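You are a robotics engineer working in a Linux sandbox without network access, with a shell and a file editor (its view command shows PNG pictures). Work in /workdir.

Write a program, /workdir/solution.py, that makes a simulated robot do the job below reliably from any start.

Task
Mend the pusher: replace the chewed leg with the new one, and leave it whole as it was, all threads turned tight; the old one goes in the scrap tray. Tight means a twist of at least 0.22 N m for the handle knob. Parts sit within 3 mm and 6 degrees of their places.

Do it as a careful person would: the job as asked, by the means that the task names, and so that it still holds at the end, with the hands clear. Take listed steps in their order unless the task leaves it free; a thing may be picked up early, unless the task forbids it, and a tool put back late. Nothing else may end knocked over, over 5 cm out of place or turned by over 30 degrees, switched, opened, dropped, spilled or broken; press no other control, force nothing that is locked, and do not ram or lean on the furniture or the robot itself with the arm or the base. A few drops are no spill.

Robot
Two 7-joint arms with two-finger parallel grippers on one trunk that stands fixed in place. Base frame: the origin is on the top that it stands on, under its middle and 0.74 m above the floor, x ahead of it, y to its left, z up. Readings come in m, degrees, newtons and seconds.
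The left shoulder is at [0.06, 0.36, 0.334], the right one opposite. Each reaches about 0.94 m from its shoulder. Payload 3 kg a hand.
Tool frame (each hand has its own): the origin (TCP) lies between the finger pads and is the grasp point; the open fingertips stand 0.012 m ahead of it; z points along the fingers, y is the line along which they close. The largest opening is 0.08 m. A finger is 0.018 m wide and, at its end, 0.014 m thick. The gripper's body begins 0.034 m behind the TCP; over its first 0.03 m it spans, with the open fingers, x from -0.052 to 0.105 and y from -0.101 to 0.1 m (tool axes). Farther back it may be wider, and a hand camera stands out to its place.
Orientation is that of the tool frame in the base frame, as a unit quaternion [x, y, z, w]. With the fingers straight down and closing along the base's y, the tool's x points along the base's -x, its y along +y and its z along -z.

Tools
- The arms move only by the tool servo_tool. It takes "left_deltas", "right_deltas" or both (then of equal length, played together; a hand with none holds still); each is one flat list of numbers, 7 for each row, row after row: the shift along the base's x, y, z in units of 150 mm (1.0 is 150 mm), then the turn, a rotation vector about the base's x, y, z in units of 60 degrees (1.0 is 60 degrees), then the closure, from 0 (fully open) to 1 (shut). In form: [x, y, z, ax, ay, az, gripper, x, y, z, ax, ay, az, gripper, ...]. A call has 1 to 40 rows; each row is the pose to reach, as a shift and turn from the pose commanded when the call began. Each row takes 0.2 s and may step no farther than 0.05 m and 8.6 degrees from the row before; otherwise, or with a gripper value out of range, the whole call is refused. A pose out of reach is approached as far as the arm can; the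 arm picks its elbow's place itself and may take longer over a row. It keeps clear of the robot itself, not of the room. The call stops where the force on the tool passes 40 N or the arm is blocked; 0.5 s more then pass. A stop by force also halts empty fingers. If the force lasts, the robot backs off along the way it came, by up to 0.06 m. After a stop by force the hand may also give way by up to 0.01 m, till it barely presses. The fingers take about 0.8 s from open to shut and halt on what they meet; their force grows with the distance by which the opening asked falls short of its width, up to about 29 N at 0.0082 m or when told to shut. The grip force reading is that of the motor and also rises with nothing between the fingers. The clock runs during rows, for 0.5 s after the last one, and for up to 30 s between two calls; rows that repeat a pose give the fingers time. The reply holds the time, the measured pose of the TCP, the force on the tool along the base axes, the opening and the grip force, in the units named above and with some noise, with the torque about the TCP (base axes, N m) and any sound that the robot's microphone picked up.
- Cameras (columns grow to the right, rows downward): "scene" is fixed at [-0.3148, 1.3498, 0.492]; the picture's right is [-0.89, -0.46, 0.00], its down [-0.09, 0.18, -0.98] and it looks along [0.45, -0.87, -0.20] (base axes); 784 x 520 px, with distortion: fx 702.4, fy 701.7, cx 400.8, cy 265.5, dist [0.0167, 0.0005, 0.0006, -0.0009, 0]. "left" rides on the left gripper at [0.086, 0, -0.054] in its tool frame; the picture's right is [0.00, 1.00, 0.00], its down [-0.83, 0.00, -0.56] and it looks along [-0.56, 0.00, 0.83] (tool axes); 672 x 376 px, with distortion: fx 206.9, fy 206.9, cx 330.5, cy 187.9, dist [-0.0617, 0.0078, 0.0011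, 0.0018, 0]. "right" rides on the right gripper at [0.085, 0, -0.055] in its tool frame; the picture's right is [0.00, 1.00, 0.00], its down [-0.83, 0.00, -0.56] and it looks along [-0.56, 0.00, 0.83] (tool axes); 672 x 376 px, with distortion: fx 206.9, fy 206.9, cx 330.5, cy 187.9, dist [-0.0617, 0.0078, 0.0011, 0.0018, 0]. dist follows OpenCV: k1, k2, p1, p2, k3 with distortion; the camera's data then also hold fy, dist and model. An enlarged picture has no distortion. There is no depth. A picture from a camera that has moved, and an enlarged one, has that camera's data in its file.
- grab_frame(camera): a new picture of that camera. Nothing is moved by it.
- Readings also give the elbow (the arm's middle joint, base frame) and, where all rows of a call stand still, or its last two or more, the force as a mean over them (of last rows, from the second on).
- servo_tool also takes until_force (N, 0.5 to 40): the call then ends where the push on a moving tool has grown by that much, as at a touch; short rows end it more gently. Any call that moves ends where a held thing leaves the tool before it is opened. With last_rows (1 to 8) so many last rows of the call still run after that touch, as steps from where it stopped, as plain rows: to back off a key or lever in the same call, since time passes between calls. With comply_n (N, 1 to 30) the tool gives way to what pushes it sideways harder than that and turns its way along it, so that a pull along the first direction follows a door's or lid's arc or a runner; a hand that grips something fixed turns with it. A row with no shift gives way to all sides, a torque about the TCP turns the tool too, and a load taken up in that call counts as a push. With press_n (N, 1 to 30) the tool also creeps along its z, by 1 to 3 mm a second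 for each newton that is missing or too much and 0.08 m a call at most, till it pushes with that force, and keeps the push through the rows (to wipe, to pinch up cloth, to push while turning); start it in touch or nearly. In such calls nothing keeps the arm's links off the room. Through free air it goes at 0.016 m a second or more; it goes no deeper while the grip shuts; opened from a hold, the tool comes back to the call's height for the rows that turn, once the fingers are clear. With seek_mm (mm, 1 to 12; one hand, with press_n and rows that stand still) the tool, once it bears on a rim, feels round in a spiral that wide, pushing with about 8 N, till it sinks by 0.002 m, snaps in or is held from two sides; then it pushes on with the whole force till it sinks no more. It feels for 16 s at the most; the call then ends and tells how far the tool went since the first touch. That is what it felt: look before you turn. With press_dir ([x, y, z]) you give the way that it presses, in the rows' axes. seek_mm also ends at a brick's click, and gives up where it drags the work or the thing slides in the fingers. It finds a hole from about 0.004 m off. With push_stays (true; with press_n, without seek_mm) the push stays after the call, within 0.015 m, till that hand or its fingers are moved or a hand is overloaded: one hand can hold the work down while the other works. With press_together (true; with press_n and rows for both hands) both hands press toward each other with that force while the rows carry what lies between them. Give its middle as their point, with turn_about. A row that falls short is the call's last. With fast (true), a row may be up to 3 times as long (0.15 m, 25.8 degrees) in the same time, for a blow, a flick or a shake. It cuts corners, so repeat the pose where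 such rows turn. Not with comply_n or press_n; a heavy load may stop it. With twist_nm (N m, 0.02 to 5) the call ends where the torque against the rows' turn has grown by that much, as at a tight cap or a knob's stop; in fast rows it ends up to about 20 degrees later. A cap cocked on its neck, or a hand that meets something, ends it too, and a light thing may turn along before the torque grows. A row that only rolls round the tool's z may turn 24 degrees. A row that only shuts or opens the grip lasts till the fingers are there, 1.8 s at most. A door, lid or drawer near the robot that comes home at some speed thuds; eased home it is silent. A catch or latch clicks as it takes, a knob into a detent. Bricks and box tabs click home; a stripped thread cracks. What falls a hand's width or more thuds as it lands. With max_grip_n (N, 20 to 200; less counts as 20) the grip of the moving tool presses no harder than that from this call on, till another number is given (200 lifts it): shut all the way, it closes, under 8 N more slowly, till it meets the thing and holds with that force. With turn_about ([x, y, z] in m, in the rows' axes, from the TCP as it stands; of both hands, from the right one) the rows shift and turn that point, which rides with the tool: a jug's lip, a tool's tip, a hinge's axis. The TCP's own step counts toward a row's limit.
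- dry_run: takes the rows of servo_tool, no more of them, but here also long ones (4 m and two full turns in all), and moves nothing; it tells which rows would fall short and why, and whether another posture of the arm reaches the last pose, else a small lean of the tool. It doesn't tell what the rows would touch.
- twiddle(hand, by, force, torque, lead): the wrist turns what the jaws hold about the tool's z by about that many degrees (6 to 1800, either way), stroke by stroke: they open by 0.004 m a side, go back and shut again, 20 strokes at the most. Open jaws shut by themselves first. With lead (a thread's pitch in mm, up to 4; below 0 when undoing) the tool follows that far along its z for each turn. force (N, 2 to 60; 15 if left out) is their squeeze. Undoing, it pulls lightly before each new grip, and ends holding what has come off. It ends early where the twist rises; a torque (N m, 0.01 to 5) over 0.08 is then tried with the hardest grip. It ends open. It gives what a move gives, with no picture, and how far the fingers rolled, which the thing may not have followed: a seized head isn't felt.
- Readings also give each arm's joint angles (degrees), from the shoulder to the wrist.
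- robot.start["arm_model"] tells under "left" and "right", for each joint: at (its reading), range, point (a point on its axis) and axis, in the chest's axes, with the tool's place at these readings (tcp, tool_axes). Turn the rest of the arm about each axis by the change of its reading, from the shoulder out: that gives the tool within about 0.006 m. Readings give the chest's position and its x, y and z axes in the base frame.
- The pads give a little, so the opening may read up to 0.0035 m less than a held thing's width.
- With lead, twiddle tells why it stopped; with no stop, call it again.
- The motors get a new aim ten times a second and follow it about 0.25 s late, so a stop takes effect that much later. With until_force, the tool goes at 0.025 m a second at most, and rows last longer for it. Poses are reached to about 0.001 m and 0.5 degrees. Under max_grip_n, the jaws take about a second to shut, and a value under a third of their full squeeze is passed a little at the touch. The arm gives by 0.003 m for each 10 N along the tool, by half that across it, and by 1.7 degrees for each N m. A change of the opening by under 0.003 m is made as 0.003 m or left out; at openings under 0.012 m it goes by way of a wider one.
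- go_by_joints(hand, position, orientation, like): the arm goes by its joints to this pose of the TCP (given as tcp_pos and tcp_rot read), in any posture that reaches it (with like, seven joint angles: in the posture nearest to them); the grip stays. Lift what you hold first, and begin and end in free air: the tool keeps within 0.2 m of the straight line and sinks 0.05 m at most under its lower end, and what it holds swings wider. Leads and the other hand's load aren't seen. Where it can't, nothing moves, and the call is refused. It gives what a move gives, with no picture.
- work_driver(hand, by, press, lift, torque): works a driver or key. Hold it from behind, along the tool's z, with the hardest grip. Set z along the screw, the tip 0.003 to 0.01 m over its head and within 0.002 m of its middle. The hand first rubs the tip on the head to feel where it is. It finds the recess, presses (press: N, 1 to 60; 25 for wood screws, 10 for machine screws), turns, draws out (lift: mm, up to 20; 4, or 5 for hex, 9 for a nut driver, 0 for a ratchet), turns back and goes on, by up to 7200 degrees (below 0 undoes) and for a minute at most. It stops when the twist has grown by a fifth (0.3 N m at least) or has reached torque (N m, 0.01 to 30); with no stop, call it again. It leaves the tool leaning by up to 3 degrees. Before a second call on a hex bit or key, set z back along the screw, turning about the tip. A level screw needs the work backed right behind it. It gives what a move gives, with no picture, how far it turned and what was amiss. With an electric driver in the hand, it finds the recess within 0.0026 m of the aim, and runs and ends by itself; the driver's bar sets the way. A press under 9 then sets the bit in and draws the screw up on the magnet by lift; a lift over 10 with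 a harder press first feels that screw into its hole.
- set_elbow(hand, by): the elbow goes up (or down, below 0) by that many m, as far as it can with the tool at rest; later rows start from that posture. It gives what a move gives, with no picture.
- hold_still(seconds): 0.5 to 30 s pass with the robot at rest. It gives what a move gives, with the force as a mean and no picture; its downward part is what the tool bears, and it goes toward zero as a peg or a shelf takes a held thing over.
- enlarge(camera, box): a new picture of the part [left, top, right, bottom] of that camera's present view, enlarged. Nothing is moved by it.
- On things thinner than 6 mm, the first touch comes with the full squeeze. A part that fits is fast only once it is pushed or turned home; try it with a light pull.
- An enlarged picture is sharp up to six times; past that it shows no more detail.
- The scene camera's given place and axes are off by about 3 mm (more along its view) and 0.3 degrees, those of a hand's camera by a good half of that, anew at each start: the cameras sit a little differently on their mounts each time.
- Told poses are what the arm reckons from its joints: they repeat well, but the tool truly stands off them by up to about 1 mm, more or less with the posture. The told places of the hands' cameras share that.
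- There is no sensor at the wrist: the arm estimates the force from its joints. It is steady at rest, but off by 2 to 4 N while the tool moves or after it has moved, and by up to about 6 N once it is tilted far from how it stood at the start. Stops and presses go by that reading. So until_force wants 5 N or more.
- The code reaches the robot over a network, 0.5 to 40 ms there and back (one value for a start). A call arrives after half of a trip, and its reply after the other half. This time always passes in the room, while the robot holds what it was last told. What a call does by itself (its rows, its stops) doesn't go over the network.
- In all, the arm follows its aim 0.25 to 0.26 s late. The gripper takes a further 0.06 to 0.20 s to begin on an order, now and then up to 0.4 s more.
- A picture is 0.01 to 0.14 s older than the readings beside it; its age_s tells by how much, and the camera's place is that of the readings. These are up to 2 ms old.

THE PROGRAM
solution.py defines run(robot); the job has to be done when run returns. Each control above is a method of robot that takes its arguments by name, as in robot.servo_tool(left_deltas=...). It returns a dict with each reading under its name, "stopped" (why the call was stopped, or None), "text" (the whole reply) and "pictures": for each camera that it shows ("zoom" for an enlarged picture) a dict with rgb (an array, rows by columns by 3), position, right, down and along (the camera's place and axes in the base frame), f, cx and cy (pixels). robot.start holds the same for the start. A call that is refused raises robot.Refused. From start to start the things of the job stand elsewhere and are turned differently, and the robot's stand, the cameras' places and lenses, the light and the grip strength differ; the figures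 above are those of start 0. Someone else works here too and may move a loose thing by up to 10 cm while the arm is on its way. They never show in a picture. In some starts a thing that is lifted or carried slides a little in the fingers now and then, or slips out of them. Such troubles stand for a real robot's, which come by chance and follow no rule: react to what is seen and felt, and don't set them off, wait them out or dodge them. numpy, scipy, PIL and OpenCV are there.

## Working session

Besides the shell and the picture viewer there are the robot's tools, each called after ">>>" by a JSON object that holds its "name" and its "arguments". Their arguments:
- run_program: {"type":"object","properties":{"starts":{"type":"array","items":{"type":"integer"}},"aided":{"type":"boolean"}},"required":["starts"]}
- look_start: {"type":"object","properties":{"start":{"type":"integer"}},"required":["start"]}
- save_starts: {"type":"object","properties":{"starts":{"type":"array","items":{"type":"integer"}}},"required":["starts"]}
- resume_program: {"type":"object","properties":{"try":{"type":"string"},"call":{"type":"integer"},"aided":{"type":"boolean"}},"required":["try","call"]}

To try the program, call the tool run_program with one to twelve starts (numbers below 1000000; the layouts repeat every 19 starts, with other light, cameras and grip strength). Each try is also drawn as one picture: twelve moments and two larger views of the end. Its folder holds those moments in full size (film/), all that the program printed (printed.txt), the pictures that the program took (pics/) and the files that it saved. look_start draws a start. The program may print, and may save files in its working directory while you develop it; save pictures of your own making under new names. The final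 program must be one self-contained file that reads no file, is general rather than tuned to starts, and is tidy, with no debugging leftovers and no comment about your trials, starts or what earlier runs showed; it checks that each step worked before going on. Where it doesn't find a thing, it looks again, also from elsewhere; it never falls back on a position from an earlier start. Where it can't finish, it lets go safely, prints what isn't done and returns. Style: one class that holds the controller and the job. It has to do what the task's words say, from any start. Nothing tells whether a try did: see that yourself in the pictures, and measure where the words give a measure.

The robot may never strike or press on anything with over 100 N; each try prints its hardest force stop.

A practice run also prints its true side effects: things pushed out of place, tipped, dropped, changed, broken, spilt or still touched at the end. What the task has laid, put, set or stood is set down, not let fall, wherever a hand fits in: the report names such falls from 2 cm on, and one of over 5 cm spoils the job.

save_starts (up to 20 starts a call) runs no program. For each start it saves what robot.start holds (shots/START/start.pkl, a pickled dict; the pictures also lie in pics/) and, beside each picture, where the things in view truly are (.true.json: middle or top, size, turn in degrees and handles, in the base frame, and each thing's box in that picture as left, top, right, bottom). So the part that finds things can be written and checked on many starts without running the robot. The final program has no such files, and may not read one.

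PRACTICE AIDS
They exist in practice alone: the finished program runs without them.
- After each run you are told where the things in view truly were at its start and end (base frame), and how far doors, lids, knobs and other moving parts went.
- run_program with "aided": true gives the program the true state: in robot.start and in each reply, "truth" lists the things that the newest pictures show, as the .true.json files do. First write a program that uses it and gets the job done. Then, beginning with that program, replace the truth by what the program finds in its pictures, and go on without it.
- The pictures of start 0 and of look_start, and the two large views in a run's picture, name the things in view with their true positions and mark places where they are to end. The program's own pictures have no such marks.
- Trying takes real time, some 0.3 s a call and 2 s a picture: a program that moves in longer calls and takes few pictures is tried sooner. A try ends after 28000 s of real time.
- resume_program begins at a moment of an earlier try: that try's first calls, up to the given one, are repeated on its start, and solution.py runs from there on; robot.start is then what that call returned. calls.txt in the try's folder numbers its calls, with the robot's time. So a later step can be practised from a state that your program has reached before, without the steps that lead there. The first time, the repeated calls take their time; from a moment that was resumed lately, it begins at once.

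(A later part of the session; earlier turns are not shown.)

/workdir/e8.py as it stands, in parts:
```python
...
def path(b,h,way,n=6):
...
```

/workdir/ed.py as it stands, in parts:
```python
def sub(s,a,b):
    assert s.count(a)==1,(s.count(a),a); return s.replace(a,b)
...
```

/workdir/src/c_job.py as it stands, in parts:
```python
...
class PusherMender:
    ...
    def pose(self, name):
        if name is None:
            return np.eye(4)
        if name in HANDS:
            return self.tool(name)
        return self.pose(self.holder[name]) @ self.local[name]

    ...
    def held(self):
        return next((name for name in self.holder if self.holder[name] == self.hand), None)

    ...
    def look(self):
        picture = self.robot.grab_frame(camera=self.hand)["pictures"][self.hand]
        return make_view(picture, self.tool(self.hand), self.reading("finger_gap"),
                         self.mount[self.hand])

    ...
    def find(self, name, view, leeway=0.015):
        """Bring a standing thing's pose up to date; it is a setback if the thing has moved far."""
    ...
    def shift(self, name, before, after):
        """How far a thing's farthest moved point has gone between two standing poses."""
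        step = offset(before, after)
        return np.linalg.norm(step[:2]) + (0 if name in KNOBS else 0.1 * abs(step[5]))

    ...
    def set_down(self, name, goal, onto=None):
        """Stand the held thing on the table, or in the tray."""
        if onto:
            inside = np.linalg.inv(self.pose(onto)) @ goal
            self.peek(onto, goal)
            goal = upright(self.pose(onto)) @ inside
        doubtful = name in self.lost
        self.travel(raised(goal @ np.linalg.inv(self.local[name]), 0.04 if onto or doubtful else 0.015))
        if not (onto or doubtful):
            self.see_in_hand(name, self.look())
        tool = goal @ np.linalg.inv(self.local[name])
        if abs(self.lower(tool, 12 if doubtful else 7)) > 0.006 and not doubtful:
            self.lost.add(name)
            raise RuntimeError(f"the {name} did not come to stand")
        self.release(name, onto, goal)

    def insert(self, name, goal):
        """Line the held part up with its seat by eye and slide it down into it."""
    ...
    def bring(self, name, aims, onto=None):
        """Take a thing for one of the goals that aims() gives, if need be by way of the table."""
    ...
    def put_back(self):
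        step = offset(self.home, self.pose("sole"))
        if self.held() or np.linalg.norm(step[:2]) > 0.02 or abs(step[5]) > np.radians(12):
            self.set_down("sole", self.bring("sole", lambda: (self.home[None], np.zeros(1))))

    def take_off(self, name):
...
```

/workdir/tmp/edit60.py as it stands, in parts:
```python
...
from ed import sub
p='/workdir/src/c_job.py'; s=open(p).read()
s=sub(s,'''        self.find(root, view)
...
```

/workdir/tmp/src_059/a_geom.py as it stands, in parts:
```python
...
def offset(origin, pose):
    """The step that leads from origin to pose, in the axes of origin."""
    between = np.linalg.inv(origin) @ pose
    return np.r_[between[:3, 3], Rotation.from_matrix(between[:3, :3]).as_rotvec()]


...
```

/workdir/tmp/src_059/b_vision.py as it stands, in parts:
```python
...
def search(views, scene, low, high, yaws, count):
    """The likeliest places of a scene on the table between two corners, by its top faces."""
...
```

View /workdir/runs/060_start139/film.png

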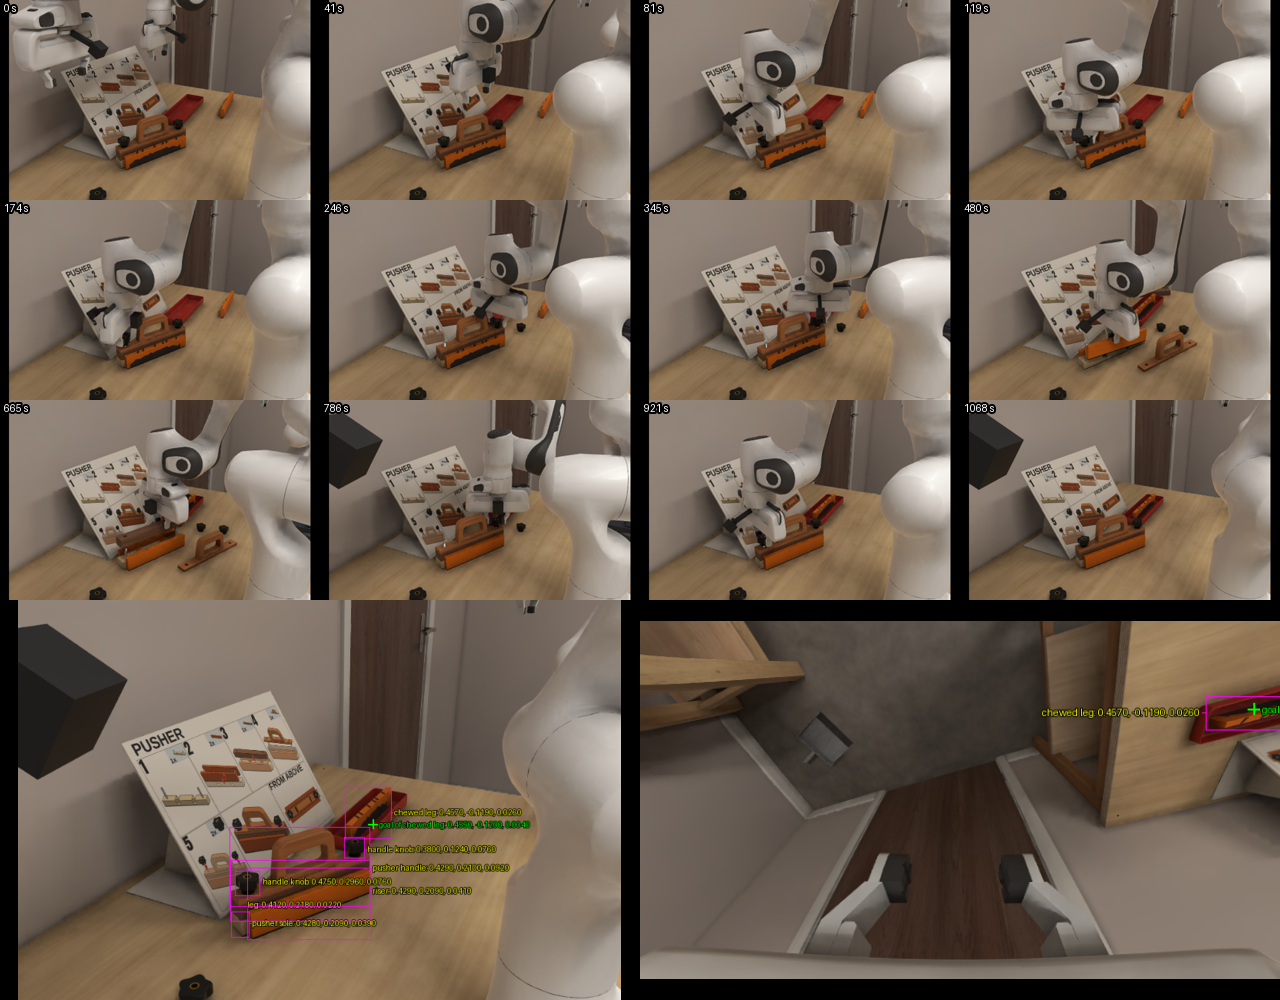

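View /workdir/runs/060_start138/film.png

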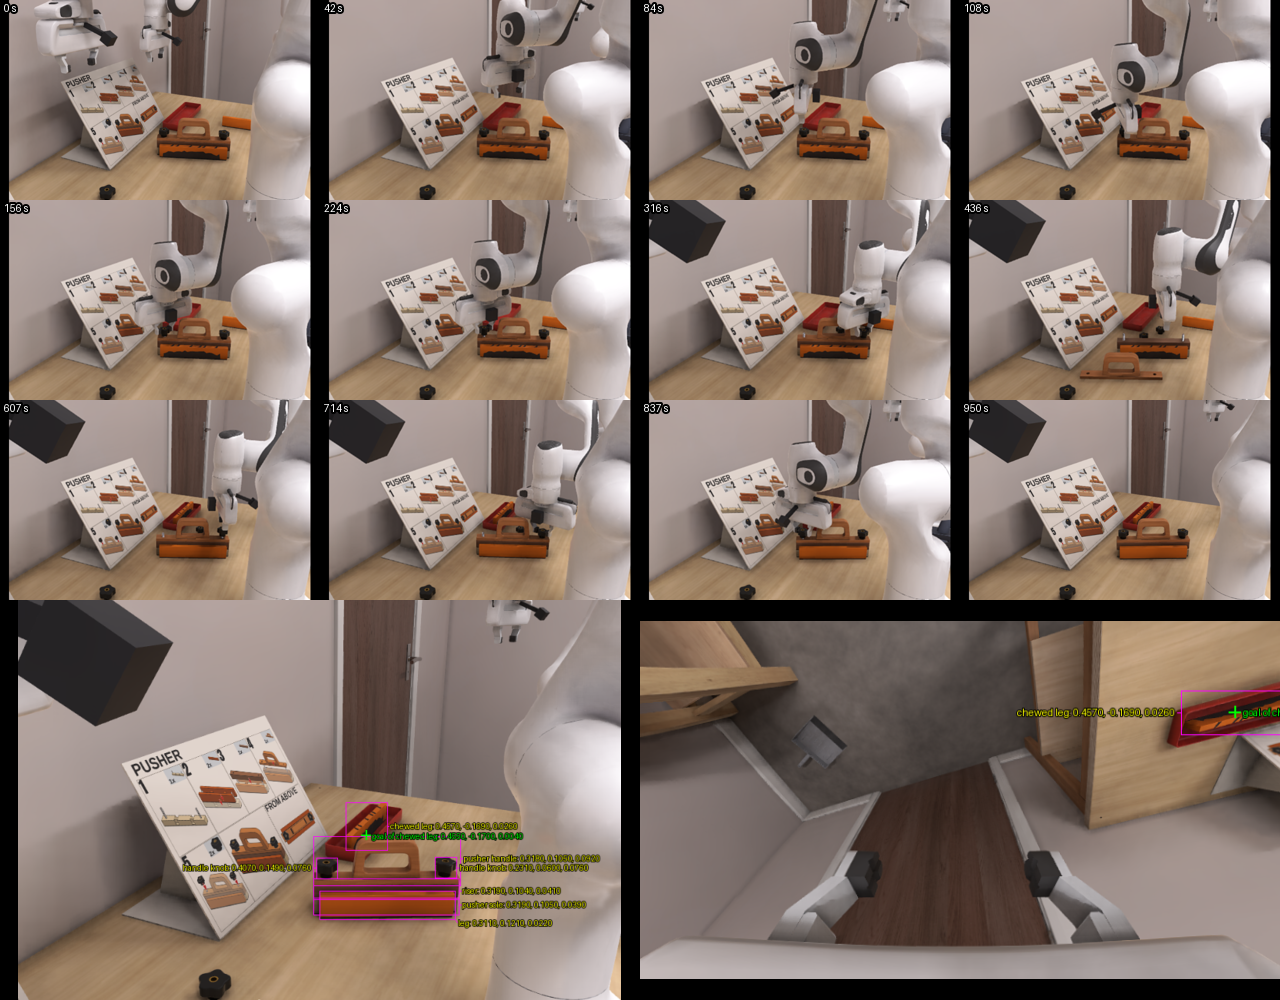

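```bash
cd /workdir && cp -r src tmp/src_060 && cat > tmp/edit61.py <<'EOF'
import sys; sys.path.insert(0,'/workdir')
from ed import sub
p='/workdir/src/c_job.py'; s=open(p).read()
s=sub(s,'''        step = offset(self.home, self.pose("sole"))
        if self.held() or np.linalg.norm(step[:2]) > 0.02 or abs(step[5]) > np.radians(12):
            self.set_down("sole", self.bring("sole", lambda: (self.home[None], np.zeros(1))))
''','''        """Stand the pusher where it stood; turning its knobs makes it creep over the table."""
        if self.held() or self.shift("sole", self.home, self.pose("sole")) > 0.002:
            self.set_down("sole", self.bring("sole", lambda: (self.home[None], np.zeros(1))))
            self.find("sole", self.look(), leeway=0.005)
''')
open(p,'w').write(s)
EOF
python tmp/edit61.py && ./build.sh dev
```

```text
1952 solution.py
```

>>> {"name": "run_program", "arguments": {"starts": [222,223,224,225,226,227,228,230,231,233,234,235], "aided": true}}

```text
start 222: the program ran to its end; ended at 976 s after 701 calls; force stops 0; side effects: none; picture: runs/061_start222/film.png
truly, at the start (base frame, m): pusher sole middle [0.363, 0.052, 0.039], turned -132.0 degrees; leg middle [0.129, -0.098, 0.022], turned 168.0 degrees; leg middle [0.377, 0.04, 0.022], turned 48.0 degrees; riser middle [0.363, 0.052, 0.041], turned -132.0 degrees; pusher handle middle [0.363, 0.052, 0.092], turned -132.0 degrees; handle knob middle [0.429, 0.124, 0.076], turned -132.0 degrees; handle knob middle [0.297, -0.022, 0.076], turned -132.0 degrees; chewed leg middle [0.35, 0.063, 0.022], turned -132.0 degrees; scrap top [0.32, -0.352, 0.004], turned 94.0 degrees; pusher leaflet middle [0.58, 0.022, 0.133], turned -90.0 degrees; clamp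 knob middle [0.4, 0.352, 0.013], turned -70.0 degrees; scrap tray middle [0.32, -0.352, 0.015], turned 94.0 degrees; feather middle [0.308, 0.368, 0.008], turned -90.0 degrees
truly, at the end (base frame, m): pusher sole middle [0.364, 0.05, 0.039], turned -133.0 degrees; leg middle [0.351, 0.062, 0.022], turned -133.0 degrees; leg middle [0.377, 0.038, 0.022], turned 47.0 degrees; riser middle [0.364, 0.049, 0.041], turned -133.0 degrees; pusher handle middle [0.363, 0.049, 0.092], turned -133.0 degrees; handle knob middle [0.43, 0.123, 0.076], turned 116.0 degrees; handle knob middle [0.297, -0.023, 0.076], turned -146.0 degrees; chewed leg middle [0.322, -0.353, 0.026], turned -86.0 degrees; scrap top [0.32, -0.352, 0.004], turned 94.0 degrees; feather board leaflet middle [0.594, 0.72, 0.133], turned -90.0 degrees
Trying to fit the second knob: the sole is out of sight
The pusher is mended.

start 223: the program ran to its end; ended at 929 s after 673 calls; force stops 0; side effects: none; picture: runs/061_start223/film.png
truly, at the start (base frame, m): pusher sole middle [0.291, 0.143, 0.039], turned -45.0 degrees; leg middle [0.304, 0.155, 0.022], turned 135.0 degrees; riser middle [0.291, 0.143, 0.041], turned -45.0 degrees; pusher handle middle [0.291, 0.143, 0.092], turned -45.0 degrees; handle knob middle [0.222, 0.211, 0.076], turned -45.0 degrees; handle knob middle [0.362, 0.073, 0.076], turned -45.0 degrees; chewed leg middle [0.279, 0.13, 0.022], turned -45.0 degrees; scrap top [0.405, -0.12, 0.004], turned -90.0 degrees; pusher leaflet middle [0.577, 0.134, 0.133], turned -90.0 degrees; clamp knob middle [0.4, 0.452, 0.013], turned -70.0 degrees; clamp knob middle [0.4, 0.527, 0.013], turned -90.0 degrees; scrap tray middle [0.405, -0.12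, 0.015], turned -90.0 degrees; feather middle [0.308, 0.468, 0.008], turned -90.0 degrees; spacer middle [0.395, 0.595, 0.014], turned -90.0 degrees; spacer middle [0.395, 0.655, 0.014], turned -90.0 degrees
truly, at the end (base frame, m): pusher sole middle [0.292, 0.143, 0.039], turned -44.0 degrees; leg middle [0.279, 0.13, 0.022], turned -44.0 degrees; leg middle [0.304, 0.156, 0.022], turned 136.0 degrees; riser middle [0.293, 0.143, 0.041], turned -44.0 degrees; pusher handle middle [0.293, 0.143, 0.092], turned -44.0 degrees; handle knob middle [0.221, 0.211, 0.076], turned -164.0 degrees; handle knob middle [0.361, 0.074, 0.076], turned 180.0 degrees; chewed leg middle [0.407, -0.12, 0.026], turned -90.0 degrees; scrap top [0.405, -0.12, 0.004], turned -90.0 degrees; feather board leaflet middle [0.594, 0.82, 0.133], turned -90.0 degrees
The pusher is mended.

start 224: the program ran to its end; ended at 932 s after 692 calls; force stops 0; side effects: none; picture: runs/061_start224/film.png
truly, at the start (base frame, m): pusher sole middle [0.215, 0.207, 0.039], turned -84.0 degrees; leg middle [0.386, 0.063, 0.022], turned 9.0 degrees; leg middle [0.233, 0.209, 0.022], turned 96.0 degrees; riser middle [0.215, 0.207, 0.041], turned -84.0 degrees; pusher handle middle [0.215, 0.207, 0.092], turned -84.0 degrees; handle knob middle [0.205, 0.303, 0.076], turned -84.0 degrees; handle knob middle [0.226, 0.108, 0.076], turned -84.0 degrees; chewed leg middle [0.198, 0.205, 0.022], turned -84.0 degrees; scrap top [0.435, -0.189, 0.004], turned -85.0 degrees; pusher leaflet middle [0.624, 0.043, 0.133], turned -88.0 degrees; clamp knob middle [0.45, 0.477, 0.013], turned -90.0 degrees; spacer middle [0.445, 0.545, 0.014], turned -90.0 degrees; clamp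 knob middle [0.45, 0.402, 0.013], turned -70.0 degrees; spacer middle [0.445, 0.605, 0.014], turned -90.0 degrees; feather middle [0.358, 0.511, 0.008], turned -89.0 degrees; feather middle [0.359, 0.466, 0.008], turned -93.0 degrees
truly, at the end (base frame, m): pusher sole middle [0.216, 0.206, 0.039], turned -84.0 degrees; leg middle [0.198, 0.204, 0.022], turned -84.0 degrees; leg middle [0.234, 0.208, 0.022], turned 96.0 degrees; riser middle [0.217, 0.206, 0.041], turned -84.0 degrees; pusher handle middle [0.216, 0.206, 0.092], turned -84.0 degrees; handle knob middle [0.205, 0.304, 0.076], turned 155.0 degrees; handle knob middle [0.226, 0.109, 0.076], turned 130.0 degrees; chewed leg middle [0.436, -0.189, 0.026], turned -85.0 degrees; scrap top [0.435, -0.189, 0.004], turned -85.0 degrees; feather middle [0.276, 0.607, 0.008], turned -93.0 degrees; feather middle [0.358, 0.605, 0.008], turned -88.0 degrees
The pusher is mended.

start 225: the program ran to its end; ended at 960 s after 694 calls; force stops 0; side effects: none; picture: runs/061_start225/film.png
truly, at the start (base frame, m): pusher sole middle [0.361, 0.12, 0.039], turned -96.0 degrees; leg middle [0.288, -0.356, 0.022], turned 55.0 degrees; leg middle [0.378, 0.118, 0.022], turned 84.0 degrees; riser middle [0.361, 0.12, 0.041], turned -96.0 degrees; pusher handle middle [0.361, 0.12, 0.092], turned -96.0 degrees; handle knob middle [0.37, 0.216, 0.076], turned -96.0 degrees; handle knob middle [0.351, 0.021, 0.076], turned -96.0 degrees; chewed leg middle [0.343, 0.121, 0.022], turned -96.0 degrees; scrap top [0.271, -0.144, 0.004], turned 0.0 degrees; pusher leaflet middle [0.559, -0.104, 0.133], turned -89.0 degrees; clamp knob middle [0.45, 0.302, 0.013], turned -70.0 degrees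; clamp knob middle [0.45, 0.377, 0.013], turned -90.0 degrees; spacer middle [0.445, 0.445, 0.014], turned -90.0 degrees; feather middle [0.358, 0.318, 0.008], turned -90.0 degrees; feather middle [0.359, 0.366, 0.008], turned -93.0 degrees; feather middle [0.358, 0.411, 0.008], turned -89.0 degrees
truly, at the end (base frame, m): pusher sole middle [0.36, 0.119, 0.039], turned -96.0 degrees; leg middle [0.342, 0.121, 0.022], turned -96.0 degrees; leg middle [0.378, 0.117, 0.022], turned 84.0 degrees; riser middle [0.361, 0.119, 0.041], turned -96.0 degrees; pusher handle middle [0.361, 0.119, 0.092], turned -96.0 degrees; handle knob middle [0.371, 0.216, 0.076], turned -13.0 degrees; handle knob middle [0.351, 0.022, 0.076], turned 118.0 degrees; chewed leg middle [0.271, -0.143, 0.026], turned 180.0 degrees; scrap top [0.271, -0.144, 0.004], turned 0.0 degrees
The pusher is mended.

start 226: the program ran to its end; ended at 1015 s after 711 calls; force stops 0; side effects: none; picture: runs/061_start226/film.png
truly, at the start (base frame, m): pusher sole middle [0.238, 0.134, 0.039], turned -156.0 degrees; leg middle [0.33, -0.374, 0.022], turned -137.0 degrees; leg middle [0.245, 0.118, 0.022], turned 24.0 degrees; riser middle [0.238, 0.134, 0.041], turned -156.0 degrees; pusher handle middle [0.238, 0.134, 0.092], turned -156.0 degrees; handle knob middle [0.327, 0.173, 0.076], turned -156.0 degrees; handle knob middle [0.147, 0.095, 0.076], turned -156.0 degrees; chewed leg middle [0.231, 0.151, 0.022], turned -156.0 degrees; scrap top [0.321, -0.128, 0.004], turned -20.0 degrees; pusher leaflet middle [0.595, -0.046, 0.133], turned -87.0 degrees; spacer middle [0.445, 0.445, 0.014], turned -90.0 degrees; clamp knob middle [0.45, 0.377, 0.013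], turned -90.0 degrees; spacer middle [0.445, 0.505, 0.014], turned -90.0 degrees; clamp knob middle [0.45, 0.302, 0.013], turned -70.0 degrees; feather middle [0.359, 0.459, 0.008], turned -92.0 degrees; feather middle [0.358, 0.411, 0.008], turned -89.0 degrees
truly, at the end (base frame, m): pusher sole middle [0.238, 0.135, 0.039], turned -156.0 degrees; leg middle [0.231, 0.152, 0.022], turned -156.0 degrees; leg middle [0.245, 0.119, 0.022], turned 24.0 degrees; riser middle [0.239, 0.135, 0.041], turned -156.0 degrees; pusher handle middle [0.238, 0.135, 0.092], turned -156.0 degrees; handle knob middle [0.329, 0.176, 0.076], turned 17.0 degrees; handle knob middle [0.149, 0.094, 0.076], turned -91.0 degrees; chewed leg middle [0.32, -0.125, 0.026], turned 160.0 degrees; scrap top [0.321, -0.128, 0.004], turned -19.0 degrees
Trying to take the riser off: the riser slipped out of the fingers
The pusher is mended.

start 227: the program ran to its end; ended at 993 s after 715 calls; force stops 0; side effects: none; picture: runs/061_start227/film.png
truly, at the start (base frame, m): pusher sole middle [0.244, 0.13, 0.039], turned -55.0 degrees; leg middle [0.14, -0.144, 0.022], turned 78.0 degrees; leg middle [0.258, 0.141, 0.022], turned 125.0 degrees; riser middle [0.244, 0.13, 0.041], turned -55.0 degrees; pusher handle middle [0.244, 0.13, 0.092], turned -55.0 degrees; handle knob middle [0.187, 0.209, 0.076], turned -55.0 degrees; handle knob middle [0.301, 0.05, 0.076], turned -55.0 degrees; chewed leg middle [0.229, 0.12, 0.022], turned -55.0 degrees; scrap top [0.405, -0.12, 0.004], turned -90.0 degrees; pusher leaflet middle [0.584, 0.1, 0.133], turned -90.0 degrees; clamp knob middle [0.4, 0.452, 0.013], turned -70.0 degrees; clamp knob middle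 [0.4, 0.527, 0.013], turned -90.0 degrees; spacer middle [0.395, 0.595, 0.014], turned -90.0 degrees; feather middle [0.308, 0.468, 0.008], turned -90.0 degrees; feather middle [0.309, 0.516, 0.008], turned -93.0 degrees; feather middle [0.308, 0.561, 0.008], turned -89.0 degrees
truly, at the end (base frame, m): pusher sole middle [0.243, 0.129, 0.039], turned -54.0 degrees; leg middle [0.229, 0.119, 0.022], turned -54.0 degrees; leg middle [0.258, 0.139, 0.022], turned 126.0 degrees; riser middle [0.244, 0.13, 0.041], turned -54.0 degrees; pusher handle middle [0.244, 0.13, 0.092], turned -54.0 degrees; handle knob middle [0.185, 0.209, 0.076], turned -165.0 degrees; handle knob middle [0.3, 0.05, 0.076], turned 157.0 degrees; chewed leg middle [0.407, -0.119, 0.026], turned -90.0 degrees; scrap top [0.405, -0.12, 0.004], turned -90.0 degrees; feather middle [0.308, 0.655, 0.008], turned -88.0 degrees; spacer middle [0.395, 0.655, 0.014], turned -90.0 degrees; feather middle [0.309, 0.609, 0.008], turned -92.0 degrees; feather board leaflet middle [0.593, 0.82, 0.133], turned -90.0 degrees; spacer middle [0.395, 0.595, 0.014], turned -90.0 degrees
Trying to fit the riser: the riser is not where it was
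The pusher is mended.

start 228: the program ran to its end; ended at 1032 s after 724 calls; force stops 0; side effects: none; picture: runs/061_start228/film.png
truly, at the start (base frame, m): pusher sole middle [0.34, 0.081, 0.039], turned -37.0 degrees; leg middle [0.125, -0.07, 0.022], turned 67.0 degrees; leg middle [0.35, 0.095, 0.022], turned 143.0 degrees; riser middle [0.34, 0.081, 0.041], turned -37.0 degrees; pusher handle middle [0.34, 0.081, 0.092], turned -37.0 degrees; handle knob middle [0.262, 0.139, 0.076], turned -37.0 degrees; handle knob middle [0.419, 0.021, 0.076], turned -37.0 degrees; chewed leg middle [0.329, 0.067, 0.022], turned -37.0 degrees; scrap top [0.455, -0.17, 0.004], turned -90.0 degrees; pusher leaflet middle [0.621, 0.083, 0.133], turned -92.0 degrees; scrap tray middle [0.455, -0.17, 0.015], turned -90.0 degrees; clamp knob middle [0.45, 0.402, 0.013], turned -70.0 degrees; clamp knob middle [0.45, 0.477, 0.013], turned -90.0 degrees
truly, at the end (base frame, m): pusher sole middle [0.341, 0.081, 0.039], turned -37.0 degrees; leg middle [0.33, 0.067, 0.022], turned -37.0 degrees; leg middle [0.352, 0.095, 0.022], turned 143.0 degrees; riser middle [0.341, 0.081, 0.041], turned -37.0 degrees; pusher handle middle [0.34, 0.081, 0.092], turned -37.0 degrees; handle knob middle [0.262, 0.14, 0.076], turned -157.0 degrees; handle knob middle [0.419, 0.022, 0.076], turned 18.0 degrees; chewed leg middle [0.458, -0.169, 0.026], turned -90.0 degrees; scrap top [0.455, -0.17, 0.004], turned -90.0 degrees; feather middle [0.276, 0.607, 0.008], turned -93.0 degrees; feather middle [0.358, 0.605, 0.008], turned -88.0 degrees
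Trying to put the old leg in the scrap tray: the old leg slipped out of the fingers
Trying to fit the riser: the fingers missed the riser
The pusher is mended.

start 230: the program ran to its end; ended at 929 s after 671 calls; force stops 0; side effects: none; picture: runs/061_start230/film.png
truly, at the start (base frame, m): pusher sole middle [0.226, 0.037, 0.039], turned -34.0 degrees; leg middle [0.219, -0.221, 0.022], turned -13.0 degrees; leg middle [0.236, 0.052, 0.022], turned 146.0 degrees; riser middle [0.226, 0.037, 0.041], turned -34.0 degrees; pusher handle middle [0.226, 0.037, 0.092], turned -34.0 degrees; handle knob middle [0.146, 0.092, 0.076], turned -34.0 degrees; handle knob middle [0.308, -0.018, 0.076], turned -34.0 degrees; chewed leg middle [0.216, 0.023, 0.022], turned -34.0 degrees; scrap top [0.405, -0.17, 0.004], turned -90.0 degrees; pusher leaflet middle [0.571, 0.06, 0.133], turned -89.0 degrees; scrap tray middle [0.405, -0.17, 0.015], turned -90.0 degrees
truly, at the end (base frame, m): pusher sole middle [0.226, 0.037, 0.039], turned -34.0 degrees; leg middle [0.217, 0.022, 0.022], turned -34.0 degrees; leg middle [0.236, 0.052, 0.022], turned 146.0 degrees; riser middle [0.227, 0.037, 0.041], turned -34.0 degrees; pusher handle middle [0.227, 0.037, 0.092], turned -34.0 degrees; handle knob middle [0.144, 0.091, 0.076], turned -154.0 degrees; handle knob middle [0.307, -0.018, 0.076], turned -175.0 degrees; chewed leg middle [0.408, -0.169, 0.026], turned -90.0 degrees; scrap top [0.405, -0.17, 0.004], turned -90.0 degrees; feather middle [0.308, 0.605, 0.008], turned -88.0 degrees; feather middle [0.226, 0.607, 0.008], turned -93.0 degrees; feather board leaflet middle [0.594, 0.77, 0.133], turned -90.0 degrees; spacer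 middle [0.395, 0.605, 0.014], turned -90.0 degrees
The pusher is mended.

start 231: the program ran to its end; ended at 978 s after 685 calls; force stops 0; side effects: none; picture: runs/061_start231/film.png
truly, at the start (base frame, m): pusher sole middle [0.172, -0.029, 0.039], turned -106.0 degrees; leg middle [0.358, -0.132, 0.022], turned -83.0 degrees; riser middle [0.172, -0.029, 0.041], turned -106.0 degrees; pusher handle middle [0.172, -0.029, 0.092], turned -106.0 degrees; handle knob middle [0.199, 0.064, 0.076], turned -106.0 degrees; handle knob middle [0.144, -0.124, 0.076], turned -106.0 degrees; chewed leg middle [0.155, -0.024, 0.022], turned -106.0 degrees; scrap top [0.406, 0.144, 0.004], turned 54.0 degrees; pusher leaflet middle [0.634, 0.05, 0.133], turned -90.0 degrees; scrap tray middle [0.406, 0.144, 0.015], turned 54.0 degrees; clamp knob middle [0.45, 0.402, 0.013], turned -70.0 degrees
truly, at the end (base frame, m): pusher sole middle [0.172, -0.029, 0.039], turned -106.0 degrees; leg middle [0.155, -0.024, 0.022], turned -106.0 degrees; leg middle [0.189, -0.033, 0.022], turned 74.0 degrees; riser middle [0.171, -0.029, 0.041], turned -106.0 degrees; pusher handle middle [0.171, -0.029, 0.092], turned -106.0 degrees; handle knob middle [0.198, 0.065, 0.076], turned -180.0 degrees; handle knob middle [0.145, -0.123, 0.076], turned -40.0 degrees; chewed leg middle [0.408, 0.145, 0.026], turned 54.0 degrees; scrap top [0.406, 0.144, 0.004], turned 54.0 degrees; feather middle [0.276, 0.607, 0.008], turned -93.0 degrees; feather middle [0.358, 0.605, 0.008], turned -88.0 degrees
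The pusher is mended.

start 233: the program ran to its end; ended at 977 s after 677 calls; force stops 0; side effects: none; picture: runs/061_start233/film.png
truly, at the start (base frame, m): pusher sole middle [0.317, 0.103, 0.039], turned -161.0 degrees; leg middle [0.17, -0.181, 0.022], turned -176.0 degrees; leg middle [0.323, 0.086, 0.022], turned 19.0 degrees; riser middle [0.317, 0.103, 0.041], turned -161.0 degrees; pusher handle middle [0.317, 0.103, 0.092], turned -161.0 degrees; handle knob middle [0.409, 0.135, 0.076], turned -161.0 degrees; handle knob middle [0.224, 0.071, 0.076], turned -161.0 degrees; chewed leg middle [0.312, 0.12, 0.022], turned -161.0 degrees; scrap top [0.455, -0.17, 0.004], turned -90.0 degrees; clamp knob middle [0.45, 0.402, 0.013], turned -70.0 degrees; pusher leaflet middle [0.614, 0.093, 0.133], turned -89.0 degrees; clamp knob middle [0.45, 0.477, 0.013], turned -90.0 degrees; scrap tray middle [0.455, -0.17, 0.015], turned -90.0 degrees; feather middle [0.358, 0.418, 0.008], turned -90.0 degrees; feather middle [0.359, 0.466, 0.008], turned -93.0 degrees; spacer middle [0.445, 0.545, 0.014], turned -90.0 degrees
truly, at the end (base frame, m): pusher sole middle [0.317, 0.103, 0.039], turned -161.0 degrees; leg middle [0.311, 0.119, 0.022], turned -161.0 degrees; leg middle [0.323, 0.086, 0.022], turned 19.0 degrees; riser middle [0.317, 0.102, 0.041], turned -161.0 degrees; pusher handle middle [0.317, 0.103, 0.092], turned -161.0 degrees; handle knob middle [0.41, 0.135, 0.076], turned 48.0 degrees; handle knob middle [0.224, 0.07, 0.076], turned -91.0 degrees; chewed leg middle [0.458, -0.17, 0.026], turned -90.0 degrees; scrap top [0.455, -0.17, 0.004], turned -90.0 degrees; feather middle [0.276, 0.607, 0.008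], turned -93.0 degrees; feather middle [0.358, 0.605, 0.008], turned -88.0 degrees
The pusher is mended.

start 234: the program ran to its end; ended at 973 s after 698 calls; force stops 0; side effects: none; picture: runs/061_start234/film.png
truly, at the start (base frame, m): pusher sole middle [0.425, 0.211, 0.039], turned -120.0 degrees; leg middle [0.307, -0.243, 0.022], turned -87.0 degrees; leg middle [0.44, 0.202, 0.022], turned 60.0 degrees; riser middle [0.425, 0.211, 0.041], turned -120.0 degrees; pusher handle middle [0.425, 0.211, 0.092], turned -120.0 degrees; handle knob middle [0.474, 0.295, 0.076], turned -120.0 degrees; handle knob middle [0.376, 0.125, 0.076], turned -120.0 degrees; chewed leg middle [0.41, 0.22, 0.022], turned -120.0 degrees; scrap top [0.455, -0.12, 0.004], turned -90.0 degrees; pusher leaflet middle [0.624, 0.095, 0.133], turned -89.0 degrees; scrap tray middle [0.455, -0.12, 0.015], turned -90.0 degrees; clamp knob middle [0.45, 0.452, 0.013], turned -70.0 degrees; clamp knob middle [0.45, 0.527, 0.013], turned -90.0 degrees; feather middle [0.358, 0.468, 0.008], turned -90.0 degrees; spacer middle [0.445, 0.595, 0.014], turned -90.0 degrees; feather middle [0.359, 0.516, 0.008], turned -93.0 degrees
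truly, at the end (base frame, m): pusher sole middle [0.426, 0.212, 0.039], turned -120.0 degrees; leg middle [0.411, 0.221, 0.022], turned -120.0 degrees; leg middle [0.442, 0.203, 0.022], turned 60.0 degrees; riser middle [0.427, 0.212, 0.041], turned -120.0 degrees; pusher handle middle [0.426, 0.212, 0.092], turned -120.0 degrees; handle knob middle [0.475, 0.298, 0.076], turned 94.0 degrees; handle knob middle [0.377, 0.128, 0.076], turned 124.0 degrees; chewed leg middle [0.457, -0.119, 0.026], turned -90.0 degrees; scrap top [0.455, -0.12, 0.004], turned -90.0 degrees
Trying to fit the riser: the riser has shifted in the fingers
The pusher is mended.

start 235: the program ran to its end; ended at 922 s after 679 calls; force stops 0; side effects: none; picture: runs/061_start235/film.png
truly, at the start (base frame, m): pusher sole middle [0.243, -0.064, 0.039], turned -124.0 degrees; leg middle [0.368, -0.287, 0.022], turned -142.0 degrees; leg middle [0.257, -0.074, 0.022], turned 56.0 degrees; riser middle [0.243, -0.064, 0.041], turned -124.0 degrees; pusher handle middle [0.243, -0.064, 0.092], turned -124.0 degrees; handle knob middle [0.297, 0.017, 0.076], turned -124.0 degrees; handle knob middle [0.187, -0.145, 0.076], turned -124.0 degrees; chewed leg middle [0.228, -0.054, 0.022], turned -124.0 degrees; scrap top [0.452, -0.008, 0.004], turned 88.0 degrees; pusher leaflet middle [0.624, 0.04, 0.133], turned -89.0 degrees; scrap tray middle [0.452, -0.008, 0.015], turned 88.0 degrees; clamp knob middle [0.45, 0.402, 0.013], turned -70.0 degrees
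truly, at the end (base frame, m): pusher sole middle [0.242, -0.063, 0.039], turned -124.0 degrees; leg middle [0.227, -0.053, 0.022], turned -124.0 degrees; leg middle [0.256, -0.073, 0.022], turned 56.0 degrees; riser middle [0.242, -0.063, 0.041], turned -124.0 degrees; pusher handle middle [0.242, -0.063, 0.092], turned -124.0 degrees; handle knob middle [0.296, 0.019, 0.076], turned 89.0 degrees; handle knob middle [0.187, -0.144, 0.076], turned 90.0 degrees; chewed leg middle [0.453, -0.009, 0.026], turned -92.0 degrees; scrap top [0.452, -0.008, 0.004], turned 88.0 degrees; feather middle [0.276, 0.607, 0.008], turned -93.0 degrees; feather middle [0.358, 0.605, 0.008], turned -88.0 degrees
The pusher is mended.
```

```bash
cd /workdir; python - <<'EOF'
import re,glob
for d in sorted(glob.glob('runs/061_start*')):
    out=[]
    for k in ('second knob','first knob'):
        L=[l for l in open(d+'/log.txt') if '< stroke '+k in l and 'True' in l]
        out.append(' '.join('%s@%s'%(re.search(r'turned (\S+)',l)[1],re.search(r' u (\S+)',l)[1]) for l in L))
    print(d[-3:],' | '.join(out))
EOF
grep -B9 -A3 "SETBACK" runs/061_start222/log.txt | cut -c1-130 | sed 's/  */ /g'; echo; grep -B5 -A9 "SETBACK the fingers missed" runs/061_start228/log.txt | cut -c1-130 | sed 's/  */ /g'; echo; grep -A16 "> put_back" runs/061_start222/log.txt | cut -c1-130 | sed 's/  */ /g'
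```

```text
222 -71@57 -9@-14 -2@-23 | -71@40 -1@-31 -2@-32
223 -43@38 -16@-5 -3@-21 | -3@-29 -2@-32 -1@-35
224 -61@35 -9@-26 -1@-35 | -11@-27 -2@-39 -1@-40
225 -59@44 -5@-16 -7@-21 -1@-28 | -18@-1 -3@-19 -1@-22
226 -1@-31 -1@-32 -1@-33 | -70@40 -11@-29 -2@-40
227 -66@41 -46@-26 -1@-71 | -59@40 -11@-19 -1@-29
228 -11@-23 -1@-34 -0@-35 | -7@-25 -1@-32 -1@-33
230 -61@39 -2@-22 -1@-24 | -68@38 -11@-30 -0@-41
231 -62@41 -21@-22 -1@-42 | -64@40 -4@-23 -2@-27
233 -65@38 -2@-28 -2@-30 | -66@43 -8@-23 -1@-31
234 -70@43 -5@-27 -1@-32 | -60@39 -8@-22 -3@-29
235 -44@32 -9@-12 -17@-21 -1@-37 | -71@37 -1@-34 -1@-35
399 551s > pick second knob r
403 558s fit second knob/None n3 sup 0.89 d 0.3 0.3 0.2 | -0.0 -0.0 -0.2 err 1.3 0.3 -0.3 -0.6 tilt 0
406 562s < close_in second knob None gap 0.0333 31.9 z 0.0261 q [ 66 29 3 133 -4 19 -123]
408 564s fit second knob/right n3 sup 0.96 d 0.4 0.2 -0.1 | 0.0 0.0 -1.4 err 0.6 0.4 -0.4 -2.0 tilt 0
409 564s < choose second knob sole right cost 0.5 goal [ 0.303 -0.027] -64
409 564s > insert second knob r
412 566s fit second knob/right n3 sup 0.89 d 0.0 -0.5 -0.1 | -0.0 -0.0 9.3 err 1.6 -0.7 -0.6 0.2 tilt 0
412 566s fit sole/None n1 sup 0.27 d 0.2 1.9 0.2 | 0.0 0.1 -0.9 err 1.2 2.1 0.2 -1.3 tilt 0
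412 566s fit sole/None n3 sup 0.27 d 0.2 1.8 0.2 | 0.0 0.1 -0.9 err 1.1 2.1 0.2 -1.3 tilt 0
412 566s SETBACK the sole is out of sight
412 566s > recover r
414 569s > unload r
415 569s < choose second knob right cost 1.3 goal [ 0.4 -0.16] 35

363 545s > assemble riser l
364 545s < choose riser sole left cost 1.0 goal [0.341 0.081] -34
364 545s > pick riser l
368 550s fit riser/None n1 sup 0.96 d -1.3 0.5 0.1 | 0.0 0.0 -0.1 err -0.6 -0.4 -0.2 0.1 tilt 0
371 554s < close_in riser None gap 0.0 23.6 z 0.0295 q [ 66 33 -1 123 1 24 -165]
371 554s SETBACK the fingers missed the riser
371 554s > recover l
374 557s > retrieve riser l
374 557s > hunt riser l
383 566s fit sole/None n1 sup 0.96 d 0.5 -0.2 0.7 | 0.0 -0.0 0.0 err 0.3 -0.3 0.2 -0.6 tilt 0
383 566s fit second knob/None n3 sup 0.96 d -0.2 -1.1 0.3 | -0.0 0.0 -0.6 err 0.4 0.8 0.2 0.0 tilt 0
383 566s fit tray/None n1 sup 0.90 d -0.2 -0.3 0.2 | -0.0 0.0 0.2 err 0.1 2.1 0.2 0.1 tilt 0
383 566s located riser True at [ 31. -251. 12.] yaw -15 tilt 0 err -0.3 -0.2 -0.2 -0.4 tilt 0
383 566s < locate riser 1.0
383 566s < settled riser 1.0

678 952s > put_back l
679 952s < choose sole left cost 0.0 goal [0.363 0.051] -132
679 952s > pick sole l
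682 955s fit sole/None n1 sup 0.87 d -0.3 0.5 0.3 | -0.0 0.0 0.3 err -0.5 -0.3 -0.6 -0.2 tilt 0
685 959s < close_in sole None gap 0.0218 32.1 z 0.1201 q [ 60 6 -15 150 3 25 -83]
687 960s fit sole/left n1 sup 0.89 d 1.0 -0.3 3.2 | -0.2 0.1 0.3 err 0.1 -0.6 3.3 -0.0 tilt 0
688 960s < choose sole left cost 0.0 goal [0.363 0.051] -132
688 960s > set_down sole l
691 962s fit sole/left n1 sup 0.90 d -0.0 -0.2 0.1 | 0.0 -0.0 0.1 err 0.3 -0.8 3.3 0.0 tilt 1
693 964s stop: stopped in row 4 (left hand): the force on the tool changed by as much [0.3641 0.0515 0.1205] F [-0.1, -0.6, -6
693 965s < lower 0.004 gap 0.0218 32.0 z 0.1205 q [ 60 5 -14 150 3 25 -90]
696 967s fit sole/None n1 sup 0.89 d 0.2 0.4 -0.1 | 0.1 0.1 -0.2 err -0.2 -1.2 -0.9 0.5 tilt 0
701 976s end cpu 73
```

```bash
cd /workdir && for d in runs/061_start* runs/059_start21[038]; do echo -n "${d: -3}: "; grep -A40 "> put_back" $d/log.txt | grep "fit sole/[lr]\|< lower" | awk '{ if ($3=="fit") printf "dz %s err %s | ", $11, $19; else printf "lower %s ", $5}'; echo; done; grep -n "stroke second knob u 41\|stroke second knob u -26\|stroke second knob u -71" -A2 runs/061_start227/log.txt | cut -c1-140 | sed 's/  */ /g'
```

```text
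222: dz 3.2 err 3.3 | dz 0.1 err 3.3 | lower 0.004 
223: dz 3.3 err 3.2 | dz 0.3 err 3.3 | lower 0.0035 
224: dz 1.8 err 2.6 | dz 0.4 err 3.0 | lower 0.0032 
225: dz 2.6 err 2.7 | dz 0.4 err 3.0 | lower 0.0033 
226: dz 1.8 err 2.1 | dz 0.4 err 2.9 | lower 0.0029 
227: dz 2.7 err 3.0 | dz 0.4 err 3.1 | lower 0.0045 
228: dz 2.2 err 2.8 | dz 0.1 err 2.5 | lower 0.0031 
230: dz 3.0 err 2.6 | dz 0.1 err 2.5 | lower 0.0039 
231: dz 2.1 err 2.8 | dz 0.8 err 2.4 | lower 0.0031 
233: dz 0.2 err 0.4 | dz 0.6 err 1.4 | lower 0.0018 
234: dz 3.3 err 3.4 | dz 0.1 err 3.4 | lower 0.004 
235: dz 1.9 err 2.4 | dz 0.2 err 2.6 | lower 0.003 
210: dz 3.2 err 2.5 | dz 0.3 err 3.6 | lower 0.0041 
213: dz 2.8 err 2.3 | dz 0.7 err 3.5 | lower 0.0038 
218: dz 2.1 err 2.5 | dz 0.9 err 2.7 | lower 0.0036 
385:555 773s < stroke second knob u 41 rise 0.2 (0.1) yaw 71.4 turned -66 True gap 0.0459
386-556 773s fit sole/None n1 sup 0.77 d 0.7 -3.9 0.2 | -0.0 -0.0 2.0 err 0.2 -0.0 -0.6 -0.2 tilt 0
387-556 773s fit second knob/sole n3 sup 0.88 d 0.1 0.0 -0.0 | -0.0 -0.0 -1.9 err 1.3 0.4 0.4 -1.2 tilt 0
--
390:560 783s < stroke second knob u -26 rise -0.0 (-0.1) yaw 3.0 turned -46 True gap 0.0459
391-561 783s fit sole/None n1 sup 0.76 d -2.2 10.1 -0.1 | 0.0 -0.0 -4.4 err -0.9 0.0 -0.6 0.4 tilt 0
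392-561 783s fit second knob/sole n3 sup 0.88 d 0.1 -0.0 -0.0 | 0.0 0.0 -33.4 err -0.8 1.1 0.2 0.2 tilt 0
--
395:565 789s < stroke second knob u -71 rise -0.2 (-0.2) yaw 67.9 turned -1 True gap 0.0462
396-566 789s fit sole/None n1 sup 0.67 d 2.2 -2.2 0.2 | -0.0 -0.1 0.8 err -0.3 0.6 -0.4 0.1 tilt 0
397-566 789s fit second knob/sole n3 sup 0.77 d -0.1 0.0 0.1 | 0.0 0.0 0.6 err -0.6 1.0 0.6 0.6 tilt 0
```

```bash
cd /workdir && cat > tmp/edit62.py <<'EOF'
import sys; sys.path.insert(0,'/workdir')
from ed import sub
p='/workdir/src/c_job.py'; s=open(p).read()
s=sub(s,"12 if doubtful else 7)) > 0.006 and not doubtful","12 if doubtful else 7)) > 0.008 and not doubtful")
open(p,'w').write(s)
EOF
python tmp/edit62.py && ./build.sh && awk 'length>110' solution.py | wc -l && grep -c "Spy\|pickle\|truth" solution.py; cp solution.py tmp/final_062.py; cp -r src tmp/src_062; diff tmp/final_060.py solution.py; md5sum solution.py
```

```text
1858 solution.py
0
0
1317c1317
<         if abs(self.lower(tool, 12 if doubtful else 7)) > 0.006 and not doubtful:
---
>         if abs(self.lower(tool, 12 if doubtful else 7)) > 0.008 and not doubtful:
1750,1751c1750,1751
<         step = offset(self.home, self.pose("sole"))
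<         if self.held() or np.linalg.norm(step[:2]) > 0.02 or abs(step[5]) > np.radians(12):
---
>         """Stand the pusher where it stood; turning its knobs makes it creep over the table."""
>         if self.held() or self.shift("sole", self.home, self.pose("sole")) > 0.002:
1752a1753
>             self.find("sole", self.look(), leeway=0.005)
69601d0ed264df9ed01ec44705a93daf  solution.py
```

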